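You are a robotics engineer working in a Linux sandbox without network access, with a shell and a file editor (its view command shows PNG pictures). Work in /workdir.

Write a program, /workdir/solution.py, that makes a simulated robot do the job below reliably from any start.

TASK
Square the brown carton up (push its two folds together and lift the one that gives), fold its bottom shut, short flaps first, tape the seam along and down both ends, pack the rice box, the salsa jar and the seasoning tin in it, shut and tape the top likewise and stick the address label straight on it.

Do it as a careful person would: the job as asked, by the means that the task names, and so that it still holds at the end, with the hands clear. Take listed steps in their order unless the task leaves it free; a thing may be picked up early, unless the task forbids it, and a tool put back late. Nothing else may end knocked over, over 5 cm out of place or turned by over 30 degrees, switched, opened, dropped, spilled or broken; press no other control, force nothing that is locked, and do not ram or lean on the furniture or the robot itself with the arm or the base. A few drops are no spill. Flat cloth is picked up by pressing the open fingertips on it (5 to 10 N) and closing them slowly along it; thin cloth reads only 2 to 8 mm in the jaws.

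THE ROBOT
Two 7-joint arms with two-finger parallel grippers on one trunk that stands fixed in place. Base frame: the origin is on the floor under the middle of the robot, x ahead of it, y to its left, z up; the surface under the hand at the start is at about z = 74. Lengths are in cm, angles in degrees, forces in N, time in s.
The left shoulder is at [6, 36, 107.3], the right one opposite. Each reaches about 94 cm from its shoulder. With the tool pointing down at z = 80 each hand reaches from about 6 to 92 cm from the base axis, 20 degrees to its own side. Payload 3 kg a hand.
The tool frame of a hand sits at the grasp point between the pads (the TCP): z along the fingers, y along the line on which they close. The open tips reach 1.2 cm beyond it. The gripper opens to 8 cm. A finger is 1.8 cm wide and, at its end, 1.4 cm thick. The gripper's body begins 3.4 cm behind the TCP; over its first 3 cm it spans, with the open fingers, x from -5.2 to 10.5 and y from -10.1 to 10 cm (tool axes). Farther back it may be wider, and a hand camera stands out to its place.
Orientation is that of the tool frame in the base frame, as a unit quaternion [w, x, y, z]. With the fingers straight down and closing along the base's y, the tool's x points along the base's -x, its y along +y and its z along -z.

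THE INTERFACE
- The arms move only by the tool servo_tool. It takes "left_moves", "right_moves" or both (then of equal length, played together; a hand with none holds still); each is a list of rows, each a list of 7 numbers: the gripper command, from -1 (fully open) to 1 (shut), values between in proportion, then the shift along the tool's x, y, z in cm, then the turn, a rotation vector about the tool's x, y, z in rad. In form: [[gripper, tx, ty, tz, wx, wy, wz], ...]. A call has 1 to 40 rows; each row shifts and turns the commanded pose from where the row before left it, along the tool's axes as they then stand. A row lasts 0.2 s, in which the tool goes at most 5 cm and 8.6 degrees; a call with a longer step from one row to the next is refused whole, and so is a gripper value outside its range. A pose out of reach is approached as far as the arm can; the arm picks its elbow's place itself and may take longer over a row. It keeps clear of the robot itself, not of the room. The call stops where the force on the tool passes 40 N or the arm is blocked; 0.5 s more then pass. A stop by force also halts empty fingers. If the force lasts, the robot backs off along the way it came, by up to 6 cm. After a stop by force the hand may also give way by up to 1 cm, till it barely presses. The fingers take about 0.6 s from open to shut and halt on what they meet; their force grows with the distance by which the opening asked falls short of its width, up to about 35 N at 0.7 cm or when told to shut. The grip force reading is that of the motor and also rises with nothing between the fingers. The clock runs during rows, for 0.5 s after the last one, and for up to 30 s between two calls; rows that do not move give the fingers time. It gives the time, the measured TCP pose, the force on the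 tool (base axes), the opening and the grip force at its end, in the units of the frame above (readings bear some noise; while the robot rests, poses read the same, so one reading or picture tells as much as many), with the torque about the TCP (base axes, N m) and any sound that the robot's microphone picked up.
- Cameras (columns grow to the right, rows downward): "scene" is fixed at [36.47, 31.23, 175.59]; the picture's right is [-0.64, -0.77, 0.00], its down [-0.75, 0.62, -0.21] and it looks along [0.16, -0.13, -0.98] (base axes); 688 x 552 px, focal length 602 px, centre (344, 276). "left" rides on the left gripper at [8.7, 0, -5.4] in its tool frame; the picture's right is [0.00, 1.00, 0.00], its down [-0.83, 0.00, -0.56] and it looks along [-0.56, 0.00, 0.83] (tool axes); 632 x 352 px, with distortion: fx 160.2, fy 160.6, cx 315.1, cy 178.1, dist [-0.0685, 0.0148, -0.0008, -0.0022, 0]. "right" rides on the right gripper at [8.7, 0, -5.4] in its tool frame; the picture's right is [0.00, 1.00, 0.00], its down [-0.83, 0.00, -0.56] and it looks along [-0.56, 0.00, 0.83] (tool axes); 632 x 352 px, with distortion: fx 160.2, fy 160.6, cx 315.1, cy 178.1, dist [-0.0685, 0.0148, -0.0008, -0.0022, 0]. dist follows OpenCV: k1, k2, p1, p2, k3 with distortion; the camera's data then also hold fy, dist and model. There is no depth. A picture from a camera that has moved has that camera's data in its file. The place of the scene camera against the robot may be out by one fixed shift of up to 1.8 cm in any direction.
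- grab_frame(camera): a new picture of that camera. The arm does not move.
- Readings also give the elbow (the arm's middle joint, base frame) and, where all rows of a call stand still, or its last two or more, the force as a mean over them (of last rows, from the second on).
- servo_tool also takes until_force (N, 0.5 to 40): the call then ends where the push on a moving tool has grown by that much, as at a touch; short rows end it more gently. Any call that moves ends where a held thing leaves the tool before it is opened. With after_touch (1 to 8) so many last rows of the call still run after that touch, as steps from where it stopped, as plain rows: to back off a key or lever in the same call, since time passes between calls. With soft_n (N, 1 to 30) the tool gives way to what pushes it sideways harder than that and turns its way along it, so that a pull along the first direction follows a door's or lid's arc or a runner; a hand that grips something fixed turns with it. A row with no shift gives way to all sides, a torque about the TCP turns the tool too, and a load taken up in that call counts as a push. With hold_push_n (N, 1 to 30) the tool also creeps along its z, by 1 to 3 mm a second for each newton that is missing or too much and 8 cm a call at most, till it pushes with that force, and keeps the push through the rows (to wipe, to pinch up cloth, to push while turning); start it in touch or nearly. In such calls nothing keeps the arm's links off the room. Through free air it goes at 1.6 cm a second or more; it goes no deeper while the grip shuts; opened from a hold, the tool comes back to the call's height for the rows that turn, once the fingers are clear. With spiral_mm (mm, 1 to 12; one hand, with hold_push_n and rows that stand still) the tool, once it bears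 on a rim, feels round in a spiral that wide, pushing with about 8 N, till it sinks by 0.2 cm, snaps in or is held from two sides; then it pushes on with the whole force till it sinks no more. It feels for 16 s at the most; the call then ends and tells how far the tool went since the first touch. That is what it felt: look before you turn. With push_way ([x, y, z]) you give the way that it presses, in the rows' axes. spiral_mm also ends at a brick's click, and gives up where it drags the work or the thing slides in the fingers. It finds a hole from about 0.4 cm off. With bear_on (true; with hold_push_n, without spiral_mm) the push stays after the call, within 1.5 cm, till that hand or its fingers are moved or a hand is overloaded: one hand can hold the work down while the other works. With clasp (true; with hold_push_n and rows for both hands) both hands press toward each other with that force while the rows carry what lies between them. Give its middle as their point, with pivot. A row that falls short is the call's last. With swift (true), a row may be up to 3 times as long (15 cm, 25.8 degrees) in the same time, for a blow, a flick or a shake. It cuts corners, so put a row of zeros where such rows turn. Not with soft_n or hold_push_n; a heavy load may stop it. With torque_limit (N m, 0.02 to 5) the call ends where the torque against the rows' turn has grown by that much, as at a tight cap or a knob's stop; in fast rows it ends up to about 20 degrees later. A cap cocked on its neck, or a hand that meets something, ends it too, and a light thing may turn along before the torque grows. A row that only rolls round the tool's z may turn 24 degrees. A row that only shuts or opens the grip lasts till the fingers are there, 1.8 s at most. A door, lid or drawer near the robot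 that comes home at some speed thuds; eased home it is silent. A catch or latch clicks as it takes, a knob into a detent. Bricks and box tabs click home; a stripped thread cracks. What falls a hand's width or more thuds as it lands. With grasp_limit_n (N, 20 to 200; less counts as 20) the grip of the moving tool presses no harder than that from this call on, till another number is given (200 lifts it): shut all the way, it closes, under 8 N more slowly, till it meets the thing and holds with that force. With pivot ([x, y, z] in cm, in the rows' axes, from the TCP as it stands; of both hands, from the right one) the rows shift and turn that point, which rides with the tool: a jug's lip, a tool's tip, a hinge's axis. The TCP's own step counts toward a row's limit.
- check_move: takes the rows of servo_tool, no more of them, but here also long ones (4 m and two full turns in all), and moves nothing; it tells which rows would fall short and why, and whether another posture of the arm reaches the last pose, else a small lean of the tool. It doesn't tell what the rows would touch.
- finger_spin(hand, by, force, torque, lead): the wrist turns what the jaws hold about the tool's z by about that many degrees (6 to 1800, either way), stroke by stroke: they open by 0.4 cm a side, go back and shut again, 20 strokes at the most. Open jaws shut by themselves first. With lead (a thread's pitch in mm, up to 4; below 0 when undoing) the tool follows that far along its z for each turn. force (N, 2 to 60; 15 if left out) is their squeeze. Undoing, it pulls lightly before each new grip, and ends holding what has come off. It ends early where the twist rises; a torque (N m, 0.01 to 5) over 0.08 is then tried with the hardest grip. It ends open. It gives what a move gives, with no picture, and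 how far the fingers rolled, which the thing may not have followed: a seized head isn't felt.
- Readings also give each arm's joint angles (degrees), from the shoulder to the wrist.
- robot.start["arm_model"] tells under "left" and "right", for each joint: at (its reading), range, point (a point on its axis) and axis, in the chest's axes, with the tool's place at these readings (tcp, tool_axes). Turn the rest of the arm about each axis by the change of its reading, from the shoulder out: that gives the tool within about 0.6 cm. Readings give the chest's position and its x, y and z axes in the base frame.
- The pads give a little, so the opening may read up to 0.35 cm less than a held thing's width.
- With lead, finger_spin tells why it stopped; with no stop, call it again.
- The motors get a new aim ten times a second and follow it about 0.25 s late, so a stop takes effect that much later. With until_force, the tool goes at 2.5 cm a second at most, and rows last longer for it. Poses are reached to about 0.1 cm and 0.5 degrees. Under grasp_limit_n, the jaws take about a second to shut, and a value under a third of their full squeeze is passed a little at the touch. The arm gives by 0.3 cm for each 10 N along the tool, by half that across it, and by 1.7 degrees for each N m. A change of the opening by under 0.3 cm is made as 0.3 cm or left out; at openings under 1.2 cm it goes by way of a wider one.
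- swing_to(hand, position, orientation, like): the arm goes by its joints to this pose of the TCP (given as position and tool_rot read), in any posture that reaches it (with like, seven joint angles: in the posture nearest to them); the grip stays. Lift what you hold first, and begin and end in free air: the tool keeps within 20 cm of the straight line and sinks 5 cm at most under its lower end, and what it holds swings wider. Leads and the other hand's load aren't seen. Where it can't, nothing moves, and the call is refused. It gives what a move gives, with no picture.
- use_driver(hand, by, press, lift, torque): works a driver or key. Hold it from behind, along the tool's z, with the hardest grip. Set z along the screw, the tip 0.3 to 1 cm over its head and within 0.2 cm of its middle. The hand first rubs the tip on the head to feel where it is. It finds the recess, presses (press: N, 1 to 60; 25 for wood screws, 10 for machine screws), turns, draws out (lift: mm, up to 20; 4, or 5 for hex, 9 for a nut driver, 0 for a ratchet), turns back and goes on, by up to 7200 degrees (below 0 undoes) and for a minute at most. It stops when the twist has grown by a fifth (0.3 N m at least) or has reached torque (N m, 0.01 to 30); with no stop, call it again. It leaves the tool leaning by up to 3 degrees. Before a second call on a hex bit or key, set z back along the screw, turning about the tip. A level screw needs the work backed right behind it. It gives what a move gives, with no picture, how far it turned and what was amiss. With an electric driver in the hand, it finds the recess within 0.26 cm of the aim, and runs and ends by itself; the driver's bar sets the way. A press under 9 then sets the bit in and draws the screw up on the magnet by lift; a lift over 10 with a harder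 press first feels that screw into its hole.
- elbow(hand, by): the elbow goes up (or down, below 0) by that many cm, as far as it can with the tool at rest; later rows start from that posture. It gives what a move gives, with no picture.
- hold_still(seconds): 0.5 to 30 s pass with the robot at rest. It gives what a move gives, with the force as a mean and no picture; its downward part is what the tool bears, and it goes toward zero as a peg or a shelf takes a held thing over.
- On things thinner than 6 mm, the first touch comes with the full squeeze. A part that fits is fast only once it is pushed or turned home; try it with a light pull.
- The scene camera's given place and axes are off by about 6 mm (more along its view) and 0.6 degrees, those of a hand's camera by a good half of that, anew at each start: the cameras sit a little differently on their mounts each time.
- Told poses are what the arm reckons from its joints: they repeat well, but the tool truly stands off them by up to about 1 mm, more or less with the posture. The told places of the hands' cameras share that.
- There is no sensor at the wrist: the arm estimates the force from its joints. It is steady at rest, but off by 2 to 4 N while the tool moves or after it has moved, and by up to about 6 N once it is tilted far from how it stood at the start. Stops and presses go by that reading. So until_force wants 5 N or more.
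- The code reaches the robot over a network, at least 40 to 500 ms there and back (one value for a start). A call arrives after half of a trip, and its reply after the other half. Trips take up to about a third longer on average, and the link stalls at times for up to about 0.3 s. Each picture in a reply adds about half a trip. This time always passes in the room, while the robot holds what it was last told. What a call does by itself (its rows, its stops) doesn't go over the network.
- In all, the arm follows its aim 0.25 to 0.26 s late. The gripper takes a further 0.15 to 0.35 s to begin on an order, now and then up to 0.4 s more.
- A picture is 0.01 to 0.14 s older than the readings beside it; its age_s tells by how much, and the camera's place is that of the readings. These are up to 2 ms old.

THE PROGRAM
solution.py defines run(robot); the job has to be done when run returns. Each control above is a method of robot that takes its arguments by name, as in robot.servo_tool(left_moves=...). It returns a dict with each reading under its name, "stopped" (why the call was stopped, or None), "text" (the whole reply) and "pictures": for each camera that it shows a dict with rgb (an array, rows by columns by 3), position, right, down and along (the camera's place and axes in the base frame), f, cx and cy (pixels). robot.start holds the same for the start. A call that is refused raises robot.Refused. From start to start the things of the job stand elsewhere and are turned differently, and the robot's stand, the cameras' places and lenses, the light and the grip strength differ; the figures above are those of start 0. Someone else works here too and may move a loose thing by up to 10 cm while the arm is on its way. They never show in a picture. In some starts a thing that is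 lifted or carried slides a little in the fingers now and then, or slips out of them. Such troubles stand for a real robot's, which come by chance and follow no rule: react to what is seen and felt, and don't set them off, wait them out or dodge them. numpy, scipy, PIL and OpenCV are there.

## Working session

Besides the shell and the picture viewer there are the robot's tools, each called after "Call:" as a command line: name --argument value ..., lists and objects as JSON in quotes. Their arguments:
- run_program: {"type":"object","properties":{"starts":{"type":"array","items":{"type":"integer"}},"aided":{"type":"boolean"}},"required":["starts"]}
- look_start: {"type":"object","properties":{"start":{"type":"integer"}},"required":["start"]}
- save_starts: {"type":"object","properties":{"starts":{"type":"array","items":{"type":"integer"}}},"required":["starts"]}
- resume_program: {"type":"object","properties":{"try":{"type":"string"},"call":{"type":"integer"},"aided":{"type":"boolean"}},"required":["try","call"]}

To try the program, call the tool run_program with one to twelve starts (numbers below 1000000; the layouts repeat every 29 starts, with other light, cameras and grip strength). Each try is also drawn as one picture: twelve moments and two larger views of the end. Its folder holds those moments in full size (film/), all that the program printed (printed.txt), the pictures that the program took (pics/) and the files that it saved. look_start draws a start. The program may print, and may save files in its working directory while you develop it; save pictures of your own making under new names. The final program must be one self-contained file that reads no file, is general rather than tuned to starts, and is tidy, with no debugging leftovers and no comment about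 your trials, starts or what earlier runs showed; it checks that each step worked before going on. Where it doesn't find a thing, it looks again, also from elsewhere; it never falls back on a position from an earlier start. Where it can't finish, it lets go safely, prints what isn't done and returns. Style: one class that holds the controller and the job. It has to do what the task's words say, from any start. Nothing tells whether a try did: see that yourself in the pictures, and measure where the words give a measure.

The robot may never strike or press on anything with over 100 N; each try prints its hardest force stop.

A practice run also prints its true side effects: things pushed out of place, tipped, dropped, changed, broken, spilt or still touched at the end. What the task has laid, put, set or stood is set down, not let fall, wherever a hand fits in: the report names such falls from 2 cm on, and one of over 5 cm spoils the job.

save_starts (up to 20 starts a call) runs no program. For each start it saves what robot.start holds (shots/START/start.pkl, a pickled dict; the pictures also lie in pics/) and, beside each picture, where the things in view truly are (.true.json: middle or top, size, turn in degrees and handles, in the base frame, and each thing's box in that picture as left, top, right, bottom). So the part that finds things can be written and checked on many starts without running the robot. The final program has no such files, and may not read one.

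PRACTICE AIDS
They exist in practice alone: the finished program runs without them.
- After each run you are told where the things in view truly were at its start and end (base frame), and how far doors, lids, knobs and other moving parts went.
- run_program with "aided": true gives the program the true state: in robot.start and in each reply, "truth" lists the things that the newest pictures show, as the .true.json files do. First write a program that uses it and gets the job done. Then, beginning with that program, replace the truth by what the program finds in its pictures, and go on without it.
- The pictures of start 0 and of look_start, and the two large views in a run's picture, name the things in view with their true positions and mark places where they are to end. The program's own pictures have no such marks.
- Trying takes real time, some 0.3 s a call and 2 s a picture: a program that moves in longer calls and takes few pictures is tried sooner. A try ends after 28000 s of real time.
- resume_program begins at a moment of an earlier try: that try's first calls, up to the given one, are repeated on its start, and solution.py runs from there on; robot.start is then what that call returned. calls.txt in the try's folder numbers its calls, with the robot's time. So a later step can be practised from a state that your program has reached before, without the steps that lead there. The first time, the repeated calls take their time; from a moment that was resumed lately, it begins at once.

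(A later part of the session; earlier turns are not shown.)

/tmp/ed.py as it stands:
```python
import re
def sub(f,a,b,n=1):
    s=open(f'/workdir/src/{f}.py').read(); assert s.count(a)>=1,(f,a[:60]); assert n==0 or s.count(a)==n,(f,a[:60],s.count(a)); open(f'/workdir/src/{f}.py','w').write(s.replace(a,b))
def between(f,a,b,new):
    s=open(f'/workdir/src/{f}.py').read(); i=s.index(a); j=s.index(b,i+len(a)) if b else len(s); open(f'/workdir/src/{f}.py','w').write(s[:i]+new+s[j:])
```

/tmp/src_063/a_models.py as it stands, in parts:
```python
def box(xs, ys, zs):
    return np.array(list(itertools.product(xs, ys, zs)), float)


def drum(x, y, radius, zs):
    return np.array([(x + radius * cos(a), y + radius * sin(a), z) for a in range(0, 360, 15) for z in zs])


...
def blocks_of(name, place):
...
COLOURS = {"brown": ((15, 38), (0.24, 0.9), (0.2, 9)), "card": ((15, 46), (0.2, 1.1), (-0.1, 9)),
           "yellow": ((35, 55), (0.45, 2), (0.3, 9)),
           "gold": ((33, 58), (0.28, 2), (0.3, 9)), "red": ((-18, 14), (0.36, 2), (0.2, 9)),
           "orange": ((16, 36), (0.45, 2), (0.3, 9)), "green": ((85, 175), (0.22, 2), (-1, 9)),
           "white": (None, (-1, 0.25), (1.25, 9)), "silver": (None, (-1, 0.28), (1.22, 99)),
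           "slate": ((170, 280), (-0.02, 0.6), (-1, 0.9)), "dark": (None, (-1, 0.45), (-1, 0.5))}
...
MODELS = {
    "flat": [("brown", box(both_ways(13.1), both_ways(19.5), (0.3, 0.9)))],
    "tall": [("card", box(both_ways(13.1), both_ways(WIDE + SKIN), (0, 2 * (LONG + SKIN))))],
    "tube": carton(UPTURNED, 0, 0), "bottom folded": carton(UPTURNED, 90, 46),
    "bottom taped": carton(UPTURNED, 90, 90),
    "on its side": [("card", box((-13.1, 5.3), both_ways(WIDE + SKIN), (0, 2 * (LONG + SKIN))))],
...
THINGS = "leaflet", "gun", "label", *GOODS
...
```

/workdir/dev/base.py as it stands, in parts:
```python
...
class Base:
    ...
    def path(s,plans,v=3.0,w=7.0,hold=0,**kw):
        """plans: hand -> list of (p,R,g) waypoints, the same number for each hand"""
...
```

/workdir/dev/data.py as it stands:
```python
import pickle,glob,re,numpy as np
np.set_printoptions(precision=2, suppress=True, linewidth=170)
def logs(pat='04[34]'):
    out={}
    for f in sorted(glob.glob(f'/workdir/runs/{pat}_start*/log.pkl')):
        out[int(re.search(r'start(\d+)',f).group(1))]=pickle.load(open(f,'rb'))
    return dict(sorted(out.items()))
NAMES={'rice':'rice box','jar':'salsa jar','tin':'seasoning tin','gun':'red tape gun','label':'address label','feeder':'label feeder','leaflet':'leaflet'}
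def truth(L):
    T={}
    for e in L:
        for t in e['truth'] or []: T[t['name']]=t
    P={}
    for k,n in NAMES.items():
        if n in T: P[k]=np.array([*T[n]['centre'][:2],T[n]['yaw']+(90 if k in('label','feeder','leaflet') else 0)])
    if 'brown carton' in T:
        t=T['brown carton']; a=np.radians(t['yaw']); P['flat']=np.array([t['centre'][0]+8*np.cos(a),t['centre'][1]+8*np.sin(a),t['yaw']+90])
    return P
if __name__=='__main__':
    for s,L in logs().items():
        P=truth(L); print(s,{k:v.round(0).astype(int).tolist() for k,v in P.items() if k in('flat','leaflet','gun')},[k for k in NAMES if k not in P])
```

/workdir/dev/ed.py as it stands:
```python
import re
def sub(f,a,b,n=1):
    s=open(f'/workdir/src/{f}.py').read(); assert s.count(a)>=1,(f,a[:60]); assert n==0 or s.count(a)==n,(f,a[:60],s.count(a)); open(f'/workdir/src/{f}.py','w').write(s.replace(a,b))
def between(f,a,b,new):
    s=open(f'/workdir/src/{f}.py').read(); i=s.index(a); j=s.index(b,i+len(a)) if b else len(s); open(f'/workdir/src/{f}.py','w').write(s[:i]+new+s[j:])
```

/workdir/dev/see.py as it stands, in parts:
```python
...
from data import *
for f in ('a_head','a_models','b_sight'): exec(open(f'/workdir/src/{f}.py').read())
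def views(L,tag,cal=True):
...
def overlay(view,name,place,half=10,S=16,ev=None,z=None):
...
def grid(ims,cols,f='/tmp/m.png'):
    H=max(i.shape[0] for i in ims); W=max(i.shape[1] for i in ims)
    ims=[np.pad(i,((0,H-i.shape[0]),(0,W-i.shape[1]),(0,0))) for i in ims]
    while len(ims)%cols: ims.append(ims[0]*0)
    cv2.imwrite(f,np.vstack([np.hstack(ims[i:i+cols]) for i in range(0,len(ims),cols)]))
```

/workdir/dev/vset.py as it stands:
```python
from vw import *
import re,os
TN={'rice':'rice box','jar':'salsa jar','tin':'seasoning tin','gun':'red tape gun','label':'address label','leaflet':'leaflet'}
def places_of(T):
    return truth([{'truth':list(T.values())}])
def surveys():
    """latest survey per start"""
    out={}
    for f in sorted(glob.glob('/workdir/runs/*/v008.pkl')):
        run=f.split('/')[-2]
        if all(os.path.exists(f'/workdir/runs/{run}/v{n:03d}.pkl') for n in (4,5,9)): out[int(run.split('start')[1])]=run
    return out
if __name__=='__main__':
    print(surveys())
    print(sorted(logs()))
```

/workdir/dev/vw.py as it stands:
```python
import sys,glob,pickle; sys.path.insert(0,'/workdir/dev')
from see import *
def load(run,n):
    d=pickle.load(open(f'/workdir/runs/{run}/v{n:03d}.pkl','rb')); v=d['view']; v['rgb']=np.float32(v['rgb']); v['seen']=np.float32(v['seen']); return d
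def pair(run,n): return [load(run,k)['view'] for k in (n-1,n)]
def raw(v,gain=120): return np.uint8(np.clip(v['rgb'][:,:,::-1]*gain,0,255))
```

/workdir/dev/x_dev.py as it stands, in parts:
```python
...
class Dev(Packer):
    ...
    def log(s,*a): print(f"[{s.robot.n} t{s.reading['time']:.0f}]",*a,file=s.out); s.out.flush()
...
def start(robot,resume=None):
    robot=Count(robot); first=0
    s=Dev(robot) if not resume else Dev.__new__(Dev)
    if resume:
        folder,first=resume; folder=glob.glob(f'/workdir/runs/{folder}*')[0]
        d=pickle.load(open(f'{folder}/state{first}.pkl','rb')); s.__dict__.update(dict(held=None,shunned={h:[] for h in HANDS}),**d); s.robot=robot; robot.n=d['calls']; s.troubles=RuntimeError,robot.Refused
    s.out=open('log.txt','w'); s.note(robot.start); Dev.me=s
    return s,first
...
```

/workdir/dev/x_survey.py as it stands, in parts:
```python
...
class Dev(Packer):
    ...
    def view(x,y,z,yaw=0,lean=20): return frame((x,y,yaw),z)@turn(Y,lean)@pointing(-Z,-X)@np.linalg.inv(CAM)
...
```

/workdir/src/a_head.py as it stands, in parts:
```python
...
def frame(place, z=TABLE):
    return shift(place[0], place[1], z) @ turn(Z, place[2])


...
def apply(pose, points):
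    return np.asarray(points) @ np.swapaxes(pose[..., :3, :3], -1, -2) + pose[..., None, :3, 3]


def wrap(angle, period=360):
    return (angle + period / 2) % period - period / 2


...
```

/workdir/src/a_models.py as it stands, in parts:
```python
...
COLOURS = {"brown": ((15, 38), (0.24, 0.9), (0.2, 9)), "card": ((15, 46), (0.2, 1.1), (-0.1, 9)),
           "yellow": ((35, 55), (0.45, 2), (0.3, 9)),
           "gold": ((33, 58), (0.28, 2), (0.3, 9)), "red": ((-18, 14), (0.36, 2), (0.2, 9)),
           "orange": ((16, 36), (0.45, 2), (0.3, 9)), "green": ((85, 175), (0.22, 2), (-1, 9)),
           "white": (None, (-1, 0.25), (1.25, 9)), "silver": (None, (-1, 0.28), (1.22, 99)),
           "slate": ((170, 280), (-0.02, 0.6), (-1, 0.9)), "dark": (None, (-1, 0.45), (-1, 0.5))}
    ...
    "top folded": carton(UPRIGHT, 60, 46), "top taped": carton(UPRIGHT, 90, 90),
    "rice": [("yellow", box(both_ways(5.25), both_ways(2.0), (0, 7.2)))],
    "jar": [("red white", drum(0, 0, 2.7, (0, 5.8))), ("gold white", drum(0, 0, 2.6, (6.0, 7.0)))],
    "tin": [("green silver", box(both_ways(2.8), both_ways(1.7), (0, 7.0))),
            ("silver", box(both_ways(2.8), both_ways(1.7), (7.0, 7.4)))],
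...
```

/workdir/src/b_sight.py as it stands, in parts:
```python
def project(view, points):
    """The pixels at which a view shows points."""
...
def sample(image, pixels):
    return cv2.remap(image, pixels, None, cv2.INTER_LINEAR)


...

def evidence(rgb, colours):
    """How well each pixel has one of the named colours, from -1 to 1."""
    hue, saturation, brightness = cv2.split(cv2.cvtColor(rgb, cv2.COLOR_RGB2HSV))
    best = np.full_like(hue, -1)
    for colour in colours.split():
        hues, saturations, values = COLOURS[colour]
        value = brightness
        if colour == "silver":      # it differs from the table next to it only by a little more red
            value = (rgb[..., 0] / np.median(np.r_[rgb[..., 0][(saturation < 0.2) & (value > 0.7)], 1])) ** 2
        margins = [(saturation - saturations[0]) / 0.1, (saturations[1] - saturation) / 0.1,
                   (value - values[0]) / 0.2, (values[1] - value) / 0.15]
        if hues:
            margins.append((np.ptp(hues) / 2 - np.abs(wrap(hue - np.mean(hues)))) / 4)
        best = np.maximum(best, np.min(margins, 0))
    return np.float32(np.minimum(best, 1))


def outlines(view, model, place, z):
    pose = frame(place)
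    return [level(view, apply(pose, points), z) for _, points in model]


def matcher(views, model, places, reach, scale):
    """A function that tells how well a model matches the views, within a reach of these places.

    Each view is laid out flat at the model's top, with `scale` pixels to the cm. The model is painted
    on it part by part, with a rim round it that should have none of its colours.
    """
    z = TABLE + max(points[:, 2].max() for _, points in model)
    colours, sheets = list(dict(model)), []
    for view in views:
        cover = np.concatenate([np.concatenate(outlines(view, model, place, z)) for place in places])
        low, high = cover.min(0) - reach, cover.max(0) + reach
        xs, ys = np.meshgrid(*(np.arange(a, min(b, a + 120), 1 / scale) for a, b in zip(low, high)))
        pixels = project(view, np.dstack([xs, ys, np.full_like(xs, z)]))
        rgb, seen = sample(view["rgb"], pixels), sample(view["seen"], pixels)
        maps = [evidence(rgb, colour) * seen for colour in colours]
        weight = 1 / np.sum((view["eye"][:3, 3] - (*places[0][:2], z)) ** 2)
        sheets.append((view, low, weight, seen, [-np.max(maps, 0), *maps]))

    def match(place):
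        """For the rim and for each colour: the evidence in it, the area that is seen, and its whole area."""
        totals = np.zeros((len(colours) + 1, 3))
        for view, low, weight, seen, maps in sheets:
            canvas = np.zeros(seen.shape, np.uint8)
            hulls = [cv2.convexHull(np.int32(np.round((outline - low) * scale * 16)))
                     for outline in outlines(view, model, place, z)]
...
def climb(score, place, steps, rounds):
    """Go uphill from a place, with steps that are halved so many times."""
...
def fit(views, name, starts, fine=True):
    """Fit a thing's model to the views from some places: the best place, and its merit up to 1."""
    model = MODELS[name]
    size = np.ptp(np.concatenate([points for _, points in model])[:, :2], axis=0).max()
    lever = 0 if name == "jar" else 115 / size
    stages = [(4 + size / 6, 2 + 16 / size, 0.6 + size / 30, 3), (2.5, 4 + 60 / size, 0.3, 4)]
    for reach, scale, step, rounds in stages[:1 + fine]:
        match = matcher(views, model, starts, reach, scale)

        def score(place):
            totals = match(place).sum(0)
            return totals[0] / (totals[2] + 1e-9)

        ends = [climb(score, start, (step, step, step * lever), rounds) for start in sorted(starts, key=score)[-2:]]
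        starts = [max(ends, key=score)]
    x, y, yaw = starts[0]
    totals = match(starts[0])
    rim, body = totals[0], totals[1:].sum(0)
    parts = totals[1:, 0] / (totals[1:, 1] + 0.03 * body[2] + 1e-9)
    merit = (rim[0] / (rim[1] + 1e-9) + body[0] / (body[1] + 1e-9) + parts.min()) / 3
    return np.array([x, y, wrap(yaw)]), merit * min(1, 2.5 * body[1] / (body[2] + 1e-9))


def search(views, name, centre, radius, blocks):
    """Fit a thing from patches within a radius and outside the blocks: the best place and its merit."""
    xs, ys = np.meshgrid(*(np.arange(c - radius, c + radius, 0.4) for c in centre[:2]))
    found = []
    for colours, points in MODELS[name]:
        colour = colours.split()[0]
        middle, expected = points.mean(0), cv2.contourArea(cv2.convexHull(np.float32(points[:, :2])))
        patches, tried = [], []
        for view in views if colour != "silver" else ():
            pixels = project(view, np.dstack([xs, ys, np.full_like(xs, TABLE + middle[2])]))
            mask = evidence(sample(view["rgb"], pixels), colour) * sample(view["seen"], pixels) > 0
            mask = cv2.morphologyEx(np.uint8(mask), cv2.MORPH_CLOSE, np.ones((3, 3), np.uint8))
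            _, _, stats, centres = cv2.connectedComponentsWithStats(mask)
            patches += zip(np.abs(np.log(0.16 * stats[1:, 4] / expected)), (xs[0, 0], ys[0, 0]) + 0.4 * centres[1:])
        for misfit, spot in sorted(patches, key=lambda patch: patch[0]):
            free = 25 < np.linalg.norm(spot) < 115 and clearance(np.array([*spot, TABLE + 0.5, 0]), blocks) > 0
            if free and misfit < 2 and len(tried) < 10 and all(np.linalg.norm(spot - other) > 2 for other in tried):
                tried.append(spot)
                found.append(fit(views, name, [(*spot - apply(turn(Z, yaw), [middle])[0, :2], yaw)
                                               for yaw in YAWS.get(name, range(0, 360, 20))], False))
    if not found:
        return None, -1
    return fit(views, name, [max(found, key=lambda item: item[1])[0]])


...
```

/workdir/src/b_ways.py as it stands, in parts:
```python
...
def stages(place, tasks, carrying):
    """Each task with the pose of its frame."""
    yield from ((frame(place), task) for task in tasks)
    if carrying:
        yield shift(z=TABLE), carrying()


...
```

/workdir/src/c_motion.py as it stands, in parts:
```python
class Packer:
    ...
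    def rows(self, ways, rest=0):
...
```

```bash
cd /workdir && cat > dev/t_survey.py <<'EOF'
from vset import *
import time
from multiprocessing import Pool
cv2.setNumThreads(1)
PER={'flat':180,'rice':180,'tin':180,'jar':1e-6}
S=surveys()
def job(s):
    run=S[s]; d=load(run,9); P=places_of(d['T']); V=pair(run,5)+pair(run,9); o={}
    places={'flat':P['flat']}
    for k in THINGS:
        blocks=[b for n,p in places.items() for b in blocks_of(n,p)]
        t=time.time(); p,m=search(V,k,P['flat'],62,blocks); t=time.time()-t
        mt=fit(V,k,[P[k]])[1] if k in P else 0
        if p is None: o[k]=[9,9,9,m,mt,t]; continue
        places[k]=p
        e=p-P[k] if k in P else p*0; e[2]=wrap(e[2],PER.get(k,360)); o[k]=[*e,m,mt,t]
    return o
R=dict(zip(S,Pool(2).map(job,S)))
for k in THINGS:
    A=np.array([r[k] for r in R.values()]); bad=[(s,np.round(r[k][:5],2).tolist()) for s,r in R.items() if (np.hypot(*r[k][:2])>.9 or abs(r[k][2])>6) and k!='leaflet']
    print(f'{k:8} mad',np.median(np.abs(A[:,:3]),0),'merit',np.sort(A[:,3])[:6],np.median(A[:,3]).round(2),'t %.1f'%A[:,5].max(),bad)
EOF
time dev/py dev/t_survey.py
```

```text
multiprocessing.pool.RemoteTraceback: 
"""
Traceback (most recent call last):
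  File "/workdir/dev/t_survey.py", line 9, in job
    places={'flat':P['flat']}
                   ~^^^^^^^^
KeyError: 'flat'
"""

The above exception was the direct cause of the following exception:

Traceback (most recent call last):
  File "/workdir/dev/t_survey.py", line 18, in <module>
    R=dict(zip(S,Pool(2).map(job,S)))
                 ~~~~~~~~~~~^^^^^^^
KeyError: 'flat'

real	0m16.950s
user	0m30.348s
sys	0m0.160s
```

```bash
cd /workdir && cat dev/off.py | head -40; dev/py - <<'EOF'
from vset import *
for s,run in surveys().items():
    d=load(run,9); print(s,run,len(d['T']),[k for k in ('flat',*THINGS) if k not in places_of(d['T'])],end=' | ')
EOF
```

```text
import sys,glob; sys.path.insert(0,'/workdir/dev')
from data import *
exec(''.join(open(f).read() for f in sorted(glob.glob('/workdir/src/*.py'))))
from lay import things
class R: 
    class Refused(Exception): pass
    def __init__(s,i): s.start=pickle.load(open(f'/workdir/shots/{i}/start.pkl','rb'))
def layouts():
    D=logs(); out={}
    REL={'back wall':(0,-8),'back bottom flap':(-9.1,-8),'left bottom flap':(-8.8,11.5),'left wall':(0,11.5),'front bottom flap':(-9.1,8),'back top flap':(9.1,-8)}
    for i in range(29):
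        T=things(i); P=truth([dict(truth=list(T.values()))]+D.get(i,[]))
        if 'flat' not in P:
            yaw=T['brown carton inside']['yaw']+90
            n=[n for n in REL if 'brown carton '+n in T][0]
            P['flat']=np.array([*(np.array(T['brown carton '+n]['centre'][:2])-apply(turn(Z,yaw),[(*REL[n],0)])[0,:2]),yaw])
        f=P['flat']; a=f[2] if abs(f[2])<45 else 0
        P.setdefault('leaflet',np.array([f[0]+(41.4 if f[2]==0 else 34)*cos(a),f[1]+34*sin(a),a]) if i!=15 else np.array([83,-56,-38.]))
        P.setdefault('gun',np.array([P['jar'][0]+17,P['jar'][1]-12,5.]))
        P.pop('feeder',None)
        out[i]=P
    return out
0 058_start0 16 ['flat'] | 19 058_start19 15 ['leaflet'] | 22 058_start22 15 ['flat', 'leaflet'] | 26 058_start26 15 ['flat', 'leaflet'] | 3 058_start3 19 ['leaflet'] | 9 058_start9 20 [] | 1 070_start1 16 ['flat'] | 12 070_start12 16 ['leaflet'] | 15 077_start15 15 ['flat', 'leaflet'] | 20 063_start20 15 ['flat', 'leaflet'] | 27 070_start27 16 ['flat', 'leaflet'] | 8 077_start8 17 [] | 10 077_start10 16 ['leaflet'] | 11 077_start11 15 ['flat', 'leaflet'] | 13 077_start13 15 ['flat', 'leaflet'] | 2 077_start2 14 ['flat', 'leaflet', 'gun'] | 4 077_start4 16 ['flat'] | 5 077_start5 16 ['flat'] | 6 077_start6 17 [] | 7 077_start7 14 ['flat', 'leaflet'] | 
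```

```bash
cd /workdir && python - <<'EOF'
s=open('dev/t_survey.py').read()
s=s.replace("P=places_of(d['T']); V","P={**{('flat' if k=='carton' else k):v for k,v in load(run,13 if os.path.exists(f'/workdir/runs/{run}/v013.pkl') else 9)['places'].items()},**places_of(d['T'])}; V")
open('dev/t_survey.py','w').write(s)
EOF
time dev/py dev/t_survey.py
```

```text
leaflet  mad [0.02 0.02 0.01] merit [-0.   -0.    0.05  0.17  0.24  0.26] 0.36 t 5.5 []
gun      mad [0.08 0.07 0.24] merit [0.47 0.5  0.5  0.52 0.53 0.54] 0.57 t 7.4 []
label    mad [0.13 0.12 0.31] merit [0.26 0.32 0.32 0.32 0.38 0.39] 0.46 t 3.0 []
rice     mad [0.11 0.14 1.23] merit [0.5  0.51 0.52 0.52 0.53 0.55] 0.62 t 0.7 []
jar      mad [0.11 0.13 0.  ] merit [0.32 0.33 0.36 0.38 0.41 0.41] 0.5 t 0.7 [(3, [-5.84, 59.25, 0.0, 0.36, 0.45]), (8, [40.08, 14.15, 0.0, 0.48, 0.47]), (10, [-18.85, 65.49, 0.0, 0.41, 0.36]), (7, [-20.43, 73.21, 0.0, 0.44, 0.31])]
tin      mad [0.17 0.19 2.86] merit [0.19 0.2  0.35 0.35 0.39 0.39] 0.57 t 0.4 [(26, [-0.39, 0.36, 7.92, 0.39, 0.39]), (20, [-0.38, 0.6, -28.15, 0.19, 0.19]), (11, [-0.45, 1.54, -88.16, 0.46, 0.66]), (4, [0.12, -1.09, 74.8, 0.35, 0.59])]
real	2m34.854s
user	4m41.247s
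sys	0m0.722s
```

```bash
cd /workdir && cat > dev/ev.py <<'EOF'
from vset import *
# ev.py name start... : overlay and evidence in the second survey pair
name=sys.argv[1]; S=surveys(); ims=[]
for s in map(int,sys.argv[2:]):
    run=S[s]; P=places_of(load(run,9)['T']); 
    for v in pair(run,9):
        ims.append(overlay(v,name,P[name],8,10))
        for c,_ in MODELS[name]: ims.append(overlay(v,name,P[name],8,10,c))
grid(ims,2*(1+len(MODELS[name])))
EOF
dev/py dev/ev.py jar 3 7 8 10 2 15
```

```text
(no output)
```

View /tmp/m.png

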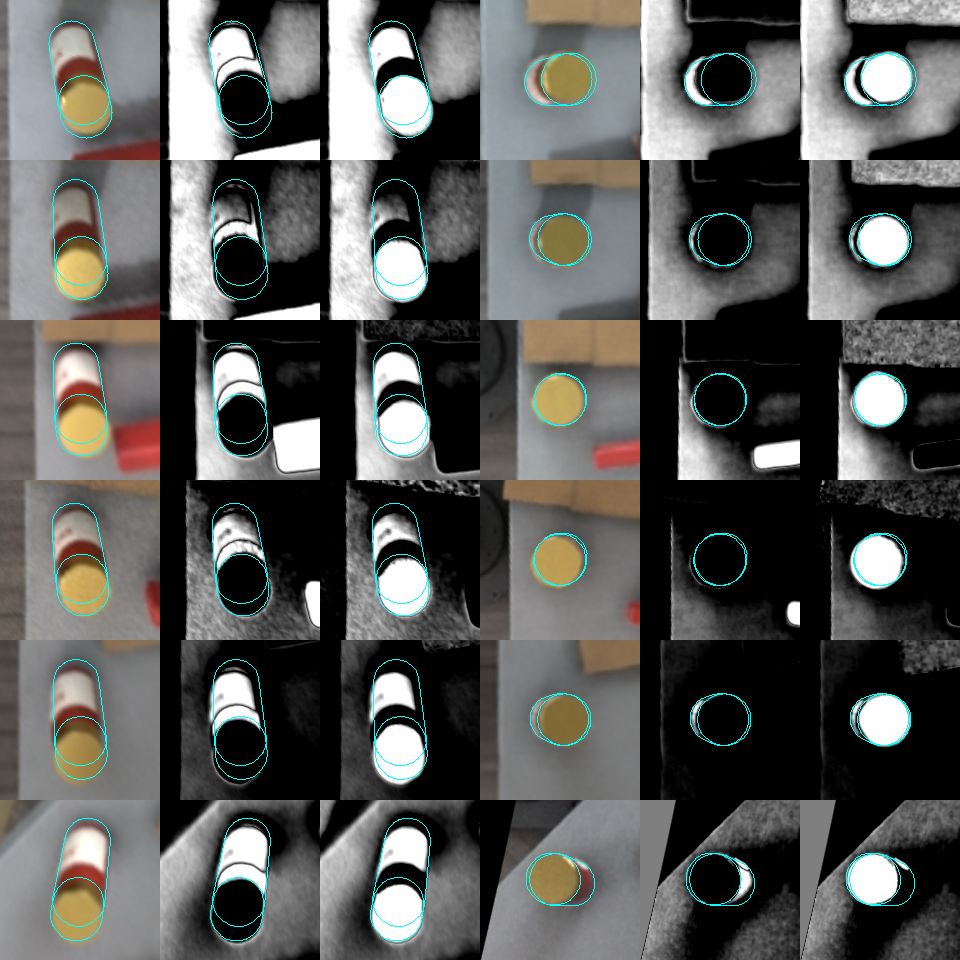

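```bash
cd /workdir && cat > dev/mkset.py <<'EOF'
from vset import *
# collect (run, call, name, true place) where the thing stands on the table in view
out=[]
for f in sorted(glob.glob('/workdir/runs/0[5-9]*/v*.pkl')):
    run,n=f.split('/')[-2],int(f.split('/v')[-1][:-4])
    try: d=load(run,n)
    except Exception: continue
    if 'hand' not in d: continue
    P=places_of(d['T']); v=d['view']
    for k in ('rice','jar','tin'):
        t=d['T'].get(TN[k])
        if not t or k not in d['places'] or abs(t['centre'][2]-77.6)>0.4 or np.linalg.norm(d['places'][k][:2]-P[k][:2])>1.5: continue
        pts=apply(frame(P[k]),np.concatenate([p for _,p in MODELS[k]]))
        if sample(v['seen'],project(v,pts[None])).mean()<0.8: continue
        dist=np.linalg.norm(v['eye'][:3,3]-(*P[k][:2],81))
        if dist<60: out.append((run,n,k,P[k],round(dist),d['state']))
pickle.dump(out,open('/tmp/set.pkl','wb'))
import collections; print(collections.Counter((o[2],o[4]//10*10) for o in out))
EOF
time dev/py dev/mkset.py
```

```text
Counter({('tin', 40): 280, ('jar', 40): 213, ('rice', 40): 188, ('tin', 10): 127, ('rice', 50): 93, ('jar', 50): 89, ('jar', 30): 87, ('tin', 20): 63, ('jar', 10): 52, ('tin', 50): 47, ('rice', 10): 45, ('tin', 30): 31, ('jar', 20): 9, ('rice', 60): 8, ('jar', 60): 7, ('rice', 30): 3, ('jar', 0): 1, ('rice', 20): 1})
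real	0m13.655s
user	0m5.462s
sys	0m2.609s
```

```bash
cd /workdir && cat > dev/t_lid.py <<'EOF'
from vset import *
import matplotlib; 
EOF
dev/py - <<'EOF'
from vset import *
SET=pickle.load(open('/tmp/set.pkl','rb')); rows=[]
for run,n,k,p,dist,st in SET:
    if k!='tin': continue
    v=load(run,n)['view']
    lid=np.median(sample(v['rgb'],project(v,apply(frame(p),box(np.linspace(-1.8,1.8,7),np.linspace(-.9,.9,5),(7.4,)))[None]))[0],0)
    c=np.concatenate(outlines(v,MODELS['tin'],p,81.4)); lo,hi=c.min(0)-2.5,c.max(0)+2.5
    xs,ys=np.meshgrid(*(np.arange(a,b,.2) for a,b in zip(lo,hi))); px=project(v,np.dstack([xs,ys,np.full_like(xs,81.4)]))
    rgb=sample(v['rgb'],px); seen=sample(v['seen'],px)>.9
    g=rgb[seen&(rgb.min(-1)>.8*rgb.max(-1))&(rgb.max(-1)>.7)]
    g=np.median(g,0); r=lid/g
    t=rgb[seen&(rgb.min(-1)>.8*rgb.max(-1))&(rgb.max(-1)>.5)]/g; tt=np.log(t[:,0]/t[:,2])
    rows.append((int(run.split('start')[1]),dist,r.mean(),np.log(r[0]/r[2]),lid.mean(),np.percentile(tt,25),np.percentile(tt,75),run,n))
pickle.dump(rows,open('/tmp/lid.pkl','wb'))
im=np.full((600,900,3),255,np.uint8)
for s,d,b,w,*_ in rows:
    cv2.putText(im,str(s),(int((b-.5)*500),int(500-w*1800)),0,.35,(0,0,220) if d<25 else (200,100,0),1)
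for b in np.arange(.6,2.3,.2): cv2.putText(im,f'{b:.1f}',(int((b-.5)*500),595),0,.4,(0,0,0))
for w in np.arange(-.05,.3,.05): cv2.putText(im,f'{w:.2f}',(0,int(500-w*1800)),0,.4,(0,0,0))
cv2.imwrite('/tmp/m.png',im)
print(np.percentile([r[5] for r in rows],[5,50]),np.percentile([r[6] for r in rows],[50,95]))
EOF
```

```text
[-0.04 -0.01] [0.04 0.08]
```

View /tmp/m.png

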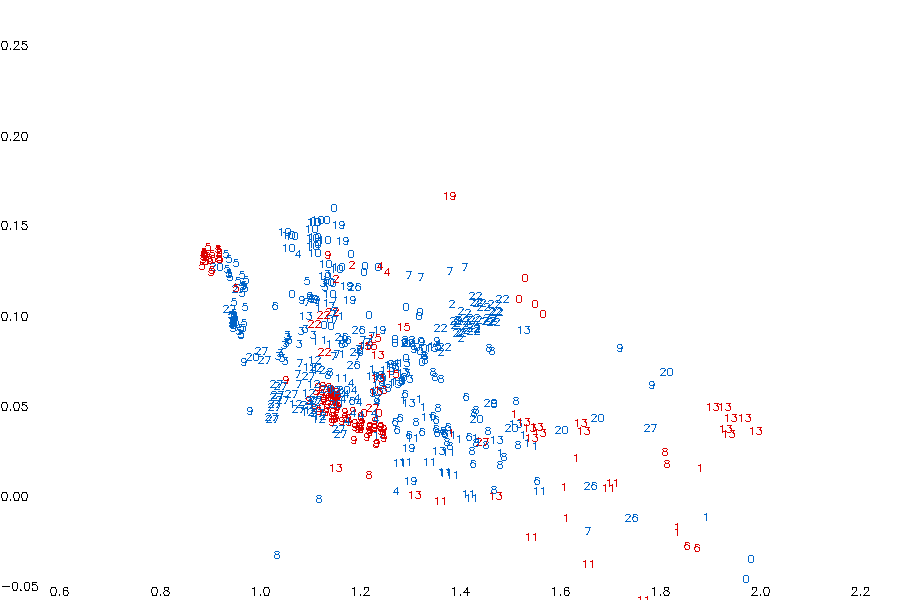

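```bash
cd /workdir && cp -r src /tmp/src_078 && cat > dev/t_fit.py <<'EOF'
from vset import *
import collections
from multiprocessing import Pool
cv2.setNumThreads(1)
SET=pickle.load(open('/tmp/set.pkl','rb')); PER={'rice':180,'tin':180,'jar':1e-6}
seen=collections.Counter(); SUB=[]
for o in SET[::-1]:
    key=(o[0].split('start')[1],o[2],o[4]//8,tuple(np.round(o[3][:2]/5)))
    seen[key]+=1
    if seen[key]<=(2 if o[4]<30 else 1) and o[2] in (sys.argv[1:] or PER): SUB.append(o)
def job(o):
    run,n,k,p,dist,st=o; v=load(run,n)['view']; r=np.random.default_rng(n)
    q,m=fit([v],k,[p+r.normal(0,1,3)*(.5,.5,5)]); e=q-p; e[2]=wrap(e[2],PER[k]); return [np.hypot(*e[:2]),abs(e[2]),m]
R=np.array(Pool(2).map(job,SUB))
for k in sys.argv[1:] or PER:
  for near in (True,False):
    I=[i for i,o in enumerate(SUB) if o[2]==k and (o[4]<30)==near]; A=R[I]
    print(k,'near' if near else 'far',len(I),'err',np.percentile(A[:,0],[50,90]),'yaw',np.percentile(A[:,1],[50,90]),'merit',np.percentile(A[:,2],[0,5,25,50]))
    print('   bad',[f'{SUB[i][0][:3]}_{SUB[i][0][9:]}:{SUB[i][1]} {R[i]}' for i in I if R[i,0]>(.6 if near else 1.3) or R[i,1]>(7 if near else 20) or R[i,2]<.15][:14])
EOF
time dev/py dev/t_fit.py
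```

```text
rice near 40 err [0.15 0.37] yaw [0.47 1.46] merit [0.45 0.47 0.82 0.92]
   bad ['077_2:43 [0.96 1.45 0.47]', '077_13:232 [1.28 0.71 0.45]', '070_1:26 [0.64 0.16 0.78]']
rice far 51 err [0.29 0.53] yaw [1.43 3.63] merit [0.29 0.5  0.57 0.62]
   bad []
tin near 53 err [0.17 0.51] yaw [1.24 6.74] merit [-0.05 -0.03  0.38  0.55]
   bad ['077_8:299 [0.2  2.56 0.11]', '077_5:538 [ 0.37  6.56 -0.03]', '077_5:536 [ 0.21  6.08 -0.05]', '077_5:529 [ 0.21  2.93 -0.03]', '077_5:527 [ 0.31  6.78 -0.05]', '077_13:364 [1.41 1.   0.54]', '077_13:22 [ 0.78 20.25  0.51]', '077_11:269 [0.35 7.54 0.38]', '070_1:314 [ 1.06 23.46  0.05]', '058_9:626 [ 0.68 15.93  0.38]', '058_9:615 [ 0.57 15.09  0.37]']
tin far 46 err [0.26 0.8 ] yaw [ 3.24 17.7 ] merit [-0.32  0.05  0.31  0.57]
   bad ['078_15:166 [ 4.31 70.98 -0.32]', '077_4:13 [ 0.42 24.44  0.59]', '063_20:189 [0.95 9.35 0.1 ]', '063_20:16 [ 0.43 25.57  0.22]', '063_20:12 [0.25 5.62 0.03]', '058_19:335 [ 1.62 28.39 -0.2 ]', '058_0:228 [ 2.45 40.34  0.45]']
jar near 44 err [0.07 0.19] yaw [0. 0.] merit [0.4  0.55 0.66 0.7 ]
   bad []
jar far 69 err [0.32 0.97] yaw [0. 0.] merit [-0.42  0.    0.3   0.39]
   bad ['077_5:188 [0.45 0.   0.11]', '077_2:252 [ 0.46  0.   -0.12]', '058_3:222 [ 1.47  0.   -0.42]', '058_3:66 [ 1.51  0.   -0.34]', '058_26:30 [1.7  0.   0.22]', '058_22:137 [1.26 0.   0.1 ]', '058_19:228 [ 0.78  0.   -0.06]', '058_19:29 [0.68 0.   0.13]']
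real	0m5.246s
user	0m8.890s
sys	0m0.322s
```

```bash
cd /workdir && dev/py - <<'EOF'
from ed import *
between('b_sight','def evidence(','def outlines','''def evidence(rgb, colours):
    """How well each pixel has one of the named colours, from -1 to 1."""
    hue, saturation, brightness = cv2.split(cv2.cvtColor(rgb, cv2.COLOR_RGB2HSV))
    best = np.full_like(hue, -1)
    for colour in colours.split():
        hues, saturations, values = COLOURS[colour]
        value = brightness
        if colour == "silver":      # it is only a little brighter or warmer than the table next to it
            table = np.median(np.r_[rgb[(saturation < 0.2) & (brightness > 0.7)], [(1, 1, 1)]], 0)
            red, green, blue = cv2.split(cv2.GaussianBlur(rgb, (0, 0), 1.5) / table + 0.01)
            value = green * (red / blue) ** 3
        margins = [(saturation - saturations[0]) / 0.1, (saturations[1] - saturation) / 0.1,
                   (value - values[0]) / 0.2, (values[1] - value) / 0.15]
        if hues:
            margins.append((np.ptp(hues) / 2 - np.abs(wrap(hue - np.mean(hues)))) / 4)
        best = np.maximum(best, np.minimum(np.min(margins, 0), 0.2 if colour == "pale" else 1))
    return np.float32(best)


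''')
sub('b_sight','''        rgb, seen = sample(view["rgb"], pixels), sample(view["seen"], pixels)
        maps = [evidence(rgb, colour) * seen for colour in colours]
''','''        seen = sample(view["seen"], pixels)
        rgb = sample(view["rgb"], pixels) * (seen > 0)[..., None]
        rim = -np.max([evidence(rgb, colour.split()[0]) for colour in colours], 0)
''')
sub('b_sight','''[-np.max(maps, 0), *maps]))''','''[rim * seen, *(evidence(rgb, colour) * seen for colour in colours)]))''')
sub('b_sight',"should have none of its colours.","should have none of the parts' first colours.")
sub('a_models','''"silver": (None, (-1, 0.28), (1.22, 99)),''','''"silver": (None, (-1, 0.28), (1.15, 999)),
           "pale": (None, (-1, 0.35), (0.4, 9)),''')
sub('a_models','''[("red white", drum(0, 0, 2.7, (0, 5.8))), ("gold white", drum''','''[("red pale", drum(0, 0, 2.7, (0, 5.8))), ("gold pale", drum''')
sub('a_models','''"green silver"''','''"green pale"''')
EOF
dev/py dev/t_fit.py tin jar
```

```text
tin near 53 err [0.11 0.2 ] yaw [0.42 1.17] merit [0.44 0.51 0.65 0.72]
   bad ['077_11:242 [ 0.86 37.8   0.44]']
tin far 46 err [0.26 0.69] yaw [0.8  3.93] merit [-0.2   0.52  0.57  0.61]
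   bad ['078_15:166 [ 2.14 69.44 -0.2 ]', '058_19:335 [ 3.08 28.58  0.02]']
jar near 44 err [0.08 0.16] yaw [0. 0.] merit [0.67 0.68 0.7  0.72]
   bad []
jar far 69 err [0.23 0.75] yaw [0. 0.] merit [-0.21  0.22  0.57  0.63]
   bad ['077_2:252 [0.44 0.   0.04]', '070_1:179 [1.49 0.   0.42]', '058_3:222 [ 0.65  0.   -0.21]', '058_3:66 [ 2.48  0.   -0.15]']
```

```bash
cd /workdir && dev/py - <<'EOF'
from vset import *
ims=[]
for run,n,k in (('077_start11',242,'tin'),('077_start2',43,'rice'),('077_start13',232,'rice')):
    d=load(run,n); v=d['view']; p=places_of(d['T'])[k]
    ims+=[overlay(v,k,p,8,16),overlay(v,k,p,8,16,MODELS[k][-1][0]),overlay(v,k,fit([v],k,[p])[0],8,16)]
grid(ims,3)
EOF
sed -i 's/for k in THINGS:/for k in (sys.argv[1:] or THINGS):/' dev/t_survey.py; time dev/py dev/t_survey.py rice jar tin label
```

```text
rice     mad [0.11 0.14 1.23] merit [0.5  0.51 0.52 0.52 0.53 0.55] 0.62 t 0.7 []
jar      mad [0.07 0.13 0.  ] merit [0.55 0.56 0.57 0.57 0.59 0.6 ] 0.62 t 0.8 []
tin      mad [0.17 0.14 1.14] merit [0.47 0.54 0.56 0.56 0.58 0.6 ] 0.66 t 0.5 [(22, [-0.92, -0.8, 79.39, 0.54, 0.64]), (15, [-1.26, 0.67, -85.58, 0.56, 0.57]), (20, [-0.23, -1.47, -87.77, 0.47, 0.52]), (10, [-0.29, -1.51, 88.5, 0.56, 0.62])]
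label    mad [0.16 0.1  0.23] merit [0.29 0.33 0.33 0.37 0.41 0.42] 0.48 t 3.2 []
real	0m48.957s
user	1m28.470s
sys	0m0.462s
```

View /tmp/m.png

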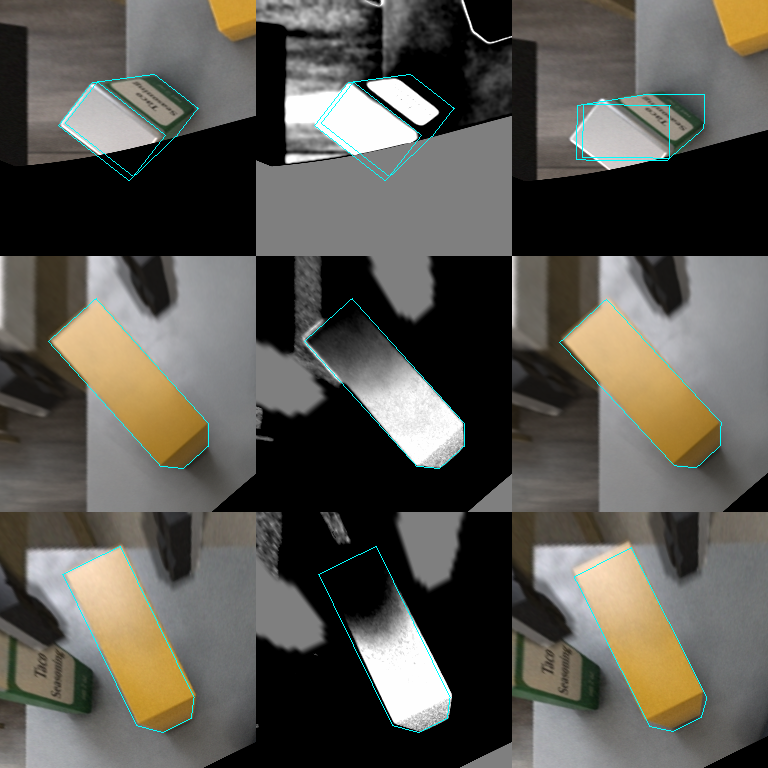

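```bash
cd /workdir && dev/py - <<'EOF'
from ed import *
sub('a_models','''"yellow": ((35, 55), (0.45, 2), (0.3, 9)),''','''"yellow": ((35, 55), (0.45, 2), (0.3, 9)), "cream": ((24, 55), (0.15, 0.6), (1.3, 9)),''')
sub('a_models','''"rice": [("yellow",''','''"rice": [("yellow cream",''')
sub('b_sight','''        ends = [climb(score, start, (step, step, step * lever), rounds) for start in sorted(starts, key=score)[-2:]]
        starts = [max(ends, key=score)]
    x, y, yaw = starts[0]
    totals = match(starts[0])
''','''        starts = [climb(score, start, (step, step, step * lever), rounds) for start in sorted(starts, key=score)[-2:]]
    x, y, yaw = max(starts, key=score)
    totals = match((x, y, yaw))
''')
sub('b_sight','''    return fit(views, name, [max(found, key=lambda item: item[1])[0]])
''','''    best = max(found, key=lambda item: item[1])[0]
    return fit(views, name, [best, best + (0, 0, 90)] if name == "tin" else [best])
''')
EOF
dev/py dev/t_fit.py rice; time dev/py dev/t_survey.py rice jar tin gun
```

```text
rice near 40 err [0.13 0.25] yaw [0.34 0.98] merit [0.82 0.86 0.89 0.93]
   bad ['077_13:232 [0.98 0.3  0.87]']
rice far 51 err [0.27 0.51] yaw [0.82 2.14] merit [0.51 0.54 0.68 0.75]
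   bad []
rice     mad [0.12 0.12 1.14] merit [0.5  0.59 0.6  0.62 0.65 0.67] 0.73 t 0.7 []
jar      mad [0.07 0.13 0.  ] merit [0.55 0.56 0.57 0.57 0.59 0.6 ] 0.62 t 0.9 []
tin      mad [0.13 0.11 0.87] merit [0.52 0.56 0.58 0.6  0.62 0.63] 0.66 t 0.6 [(15, [-1.34, 0.59, -86.35, 0.56, 0.57])]
gun      mad [0.06 0.08 0.24] merit [0.5  0.52 0.53 0.55 0.56 0.56] 0.58 t 9.2 []
real	1m31.535s
user	2m49.750s
sys	0m0.528s
```

```bash
cd /workdir && dev/py - <<'EOF'
from ed import *
sub('b_sight','''    best = max(found, key=lambda item: item[1])[0]
    return fit(views, name, [best, best + (0, 0, 90)] if name == "tin" else [best])
''','''    return fit(views, name, [max(found, key=lambda item: item[1])[0]])
''')
sub('b_sight','''    for reach, scale, step, rounds in stages[:1 + fine]:
''','''    if name == "tin" and fine:      # from afar it looks much the same when it stands crosswise
        starts = [starts[0], np.add(starts[0], (0, 0, 90))]
    for reach, scale, step, rounds in stages[:1 + fine]:
''')
EOF
dev/py dev/t_fit.py tin; W=150 dev/lg 077_start6 2 3 | head -40; grep -h -B6 "holding.*False" runs/0[5-7]*/log.txt | grep "holding.*False\|mv" | sed 's/  */ /g' | cut -c1-110 | tail -50
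```

```text
tin near 53 err [0.12 0.22] yaw [0.47 1.46] merit [0.44 0.51 0.64 0.72]
   bad ['077_11:242 [ 0.83 36.26  0.44]']
tin far 46 err [0.26 0.7 ] yaw [0.93 2.99] merit [-0.2   0.52  0.57  0.61]
   bad ['078_15:166 [ 1.92 69.44 -0.2 ]', '058_19:335 [ 3.05 28.39  0.02]']
[58 t144] STEP 2 stand it on its top
[58 t144] chose [(0.17113847219624972), ([56., 16., 0.]), (1,)] 7s
[58 t144] chose ['left', ([-1. , 0. , 0. , 1.2, 0. , 6.6]), (4.0), (6.4)] 0s
[58 t144] chose [48. -34. 85.6] 0s
[58 t144] chose ['left', ([-0.8, 0. , 0.6, 1.2, 0. , 6.6]), (4.0), (6.4)] 1s
[61 t158] swing left [-115. 26. 103. 119. 9. 77. 74.] off 0.0
[64 t162] mv l [54.2 44.1 88.4] F[-0.2 -1. -2.2] w6.4
[65 t162] see rice [53.8 43. 88.] 0.95 moved [-0.3 0.1 2.3] err [0.04, 0.11] -0.0
[66 t163] mv l [53.8 44.2 83.4] F[-0.2 0.1 -0.7] w6.4
[67 t163] see rice [53.8 43. 87.7] 0.92 moved [-0. 0. -0.3] err [0.0, 0.11] -0.3
[68 t165] mv l [53.9 44.2 80.6] F[0.2 0.5 -0.2] w6.4
[69 t167] mv l [53.8 44.2 80.6] F[-1. 1. -0.8] w3.97
[70 t168] mv l [53.9 44.2 82.6] F[-1.7 2.2 -5.7] w3.97
[73 t174] >> heard: thud stopped (left hand): the held thing left the tool; the commanded pose is now the measured one
[74 t180] swing left [-3. 40. 74. 99. -28. 39. -202.] off 3.0
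[77 t183] holding rice False 0.0 grip 30.2
[77 t183] TROUBLE RuntimeError('the rice has slipped out') ['upturn', 'roll', 'settle', 'set_aside', 'set_down']
 l [48.1 -32.8 100.7] F[-0.1 0.6 -0.8] q[14 58 60 80 -36 38 -204.] | r [36.1 -42.1 115] F[0.4 0 -0.5] q[-6 -47 -4 148 -3 79 -9.] gap 9.4 29 34
[77 t183] holding rice False 0.0 grip 30.2
[81 t193] swing left [-54. -22. 44. 116. 14. 90. -6.] off 2.0
[85 t196] see tall [55.8 17. 8.5] 0.76 moved [0.1 -0.2 -0.7] [54.2, 23.6, 85.7] yaw -78.0 tilt 82 baW98 leW82 riW82
[85 t196] see jar [41.5 -26.6 0.] 0.47 moved [-0.1 -6.4 0.] err [-4.55, -13.82] -7.0
[85 t196] merits tube=0.64 tall=0.76
[85 t196] NOT DONE
[85 t196] chose [(0.1547268810839897), ([56., 16., 0.]), (1,)] 3s
[88 t208] mv l [51.8 30.1 91.9] F[2.3 0.7 -1.8] w7.99 r [55.8 3.2 91.8] F[-2.8 1.6 3.2] w7.99
[89 t210] mv l [52.2 27.9 91.] F[-2.3 3.6 14.5] w7.99 r [55.5 5.4 90.5] F[-1.4 1.5 2.9] w7.99
[90 t213] mv l [52.6 26.3 91.8] F[1.4 13.8 -1.9] w7.99 r [55.5 7.1 91.6] F[-1.9 -10.1 1.] w7.99
[91 t215] mv l [52.6 26.2 93.2] F[1. 14.1 -1.2] w7.99 r [55.5 7.2 93.1] F[-0.7 -9.6 0.9] w7.99
[92 t221] mv l [62.2 25.6 90.5] F[1.1 13.8 -1.1] w7.99 r [62.3 6.3 90.4] F[-1.7 -10.1 3.3] w7.99
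[93 t222] mv l [62.1 25.6 89.] F[2.7 14.5 -0.3] w7.99 r [62.4 6.4 89.3] F[-0.7 -9.4 8.3] w7.99
[94 t224] mv l [62. 29. 89.] F[1.2 -0.5 -0.4] w7.99 r [62.1 3. 89.] F[-1.5 2.8 2.2] w7.99
[95 t226] mv l [62.1 30.6 97.1] F[1.7 1.6 -2.3] w7.99 r [62.1 1.4 97.] F[-1.1 2. 2.2] w7.99
[100 t232] see tube [56.7 16. 0.] 0.77 moved [0.7 0. 0.] [56.6, 24.2, 87.1] yaw 180.0 tilt 90 baT1 baW89 leW91 riW91
[100 t232] merits tube=0.77 tall=0.63
[100 t232] STEP 3 fold its bottom
[180 t334] mv r [ 64.9 -16.6 76.4] F[1.3 0.8 3.5] w4.6
[181 t336] mv r [ 64.9 -16.6 76.4] F[1.8 0.3 3.4] w2.2
[182 t338] mv r [ 64.9 -16.6 78.4] F[-0.3 -0.4 -4.1] w2.2
[183 t339] holding gun False 0.0 grip 17.3
[245 t463] mv l [44.2 53.3 80.5] F[-0.1 0.4 0.4] w6.41
[246 t465] mv l [44.2 53.3 80.6] F[0.1 0.5 0.5] w4.0
[247 t466] mv l [44.2 53.2 82.5] F[-1.8 0.6 0.2] w2.18
[247 t466] holding rice False 2.18 grip 0.1
[25 t53] mv l [44.2 10. 82.8] F[ 0. 1.1 -0.5] w3.38
[31 t67] mv l [45.9 56. 83.3] F[0.5 1.8 2.1] w0.0
[31 t67] holding tin False 0.0 grip 33.2
[68 t165] mv l [53.9 44.2 80.6] F[ 0.2 0.5 -0.2] w6.4
[69 t167] mv l [53.8 44.2 80.6] F[-1. 1. -0.8] w3.97
[70 t168] mv l [53.9 44.2 82.6] F[-1.7 2.2 -5.7] w3.97
[77 t183] holding rice False 0.0 grip 30.2
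[77 t183] holding rice False 0.0 grip 30.2
```

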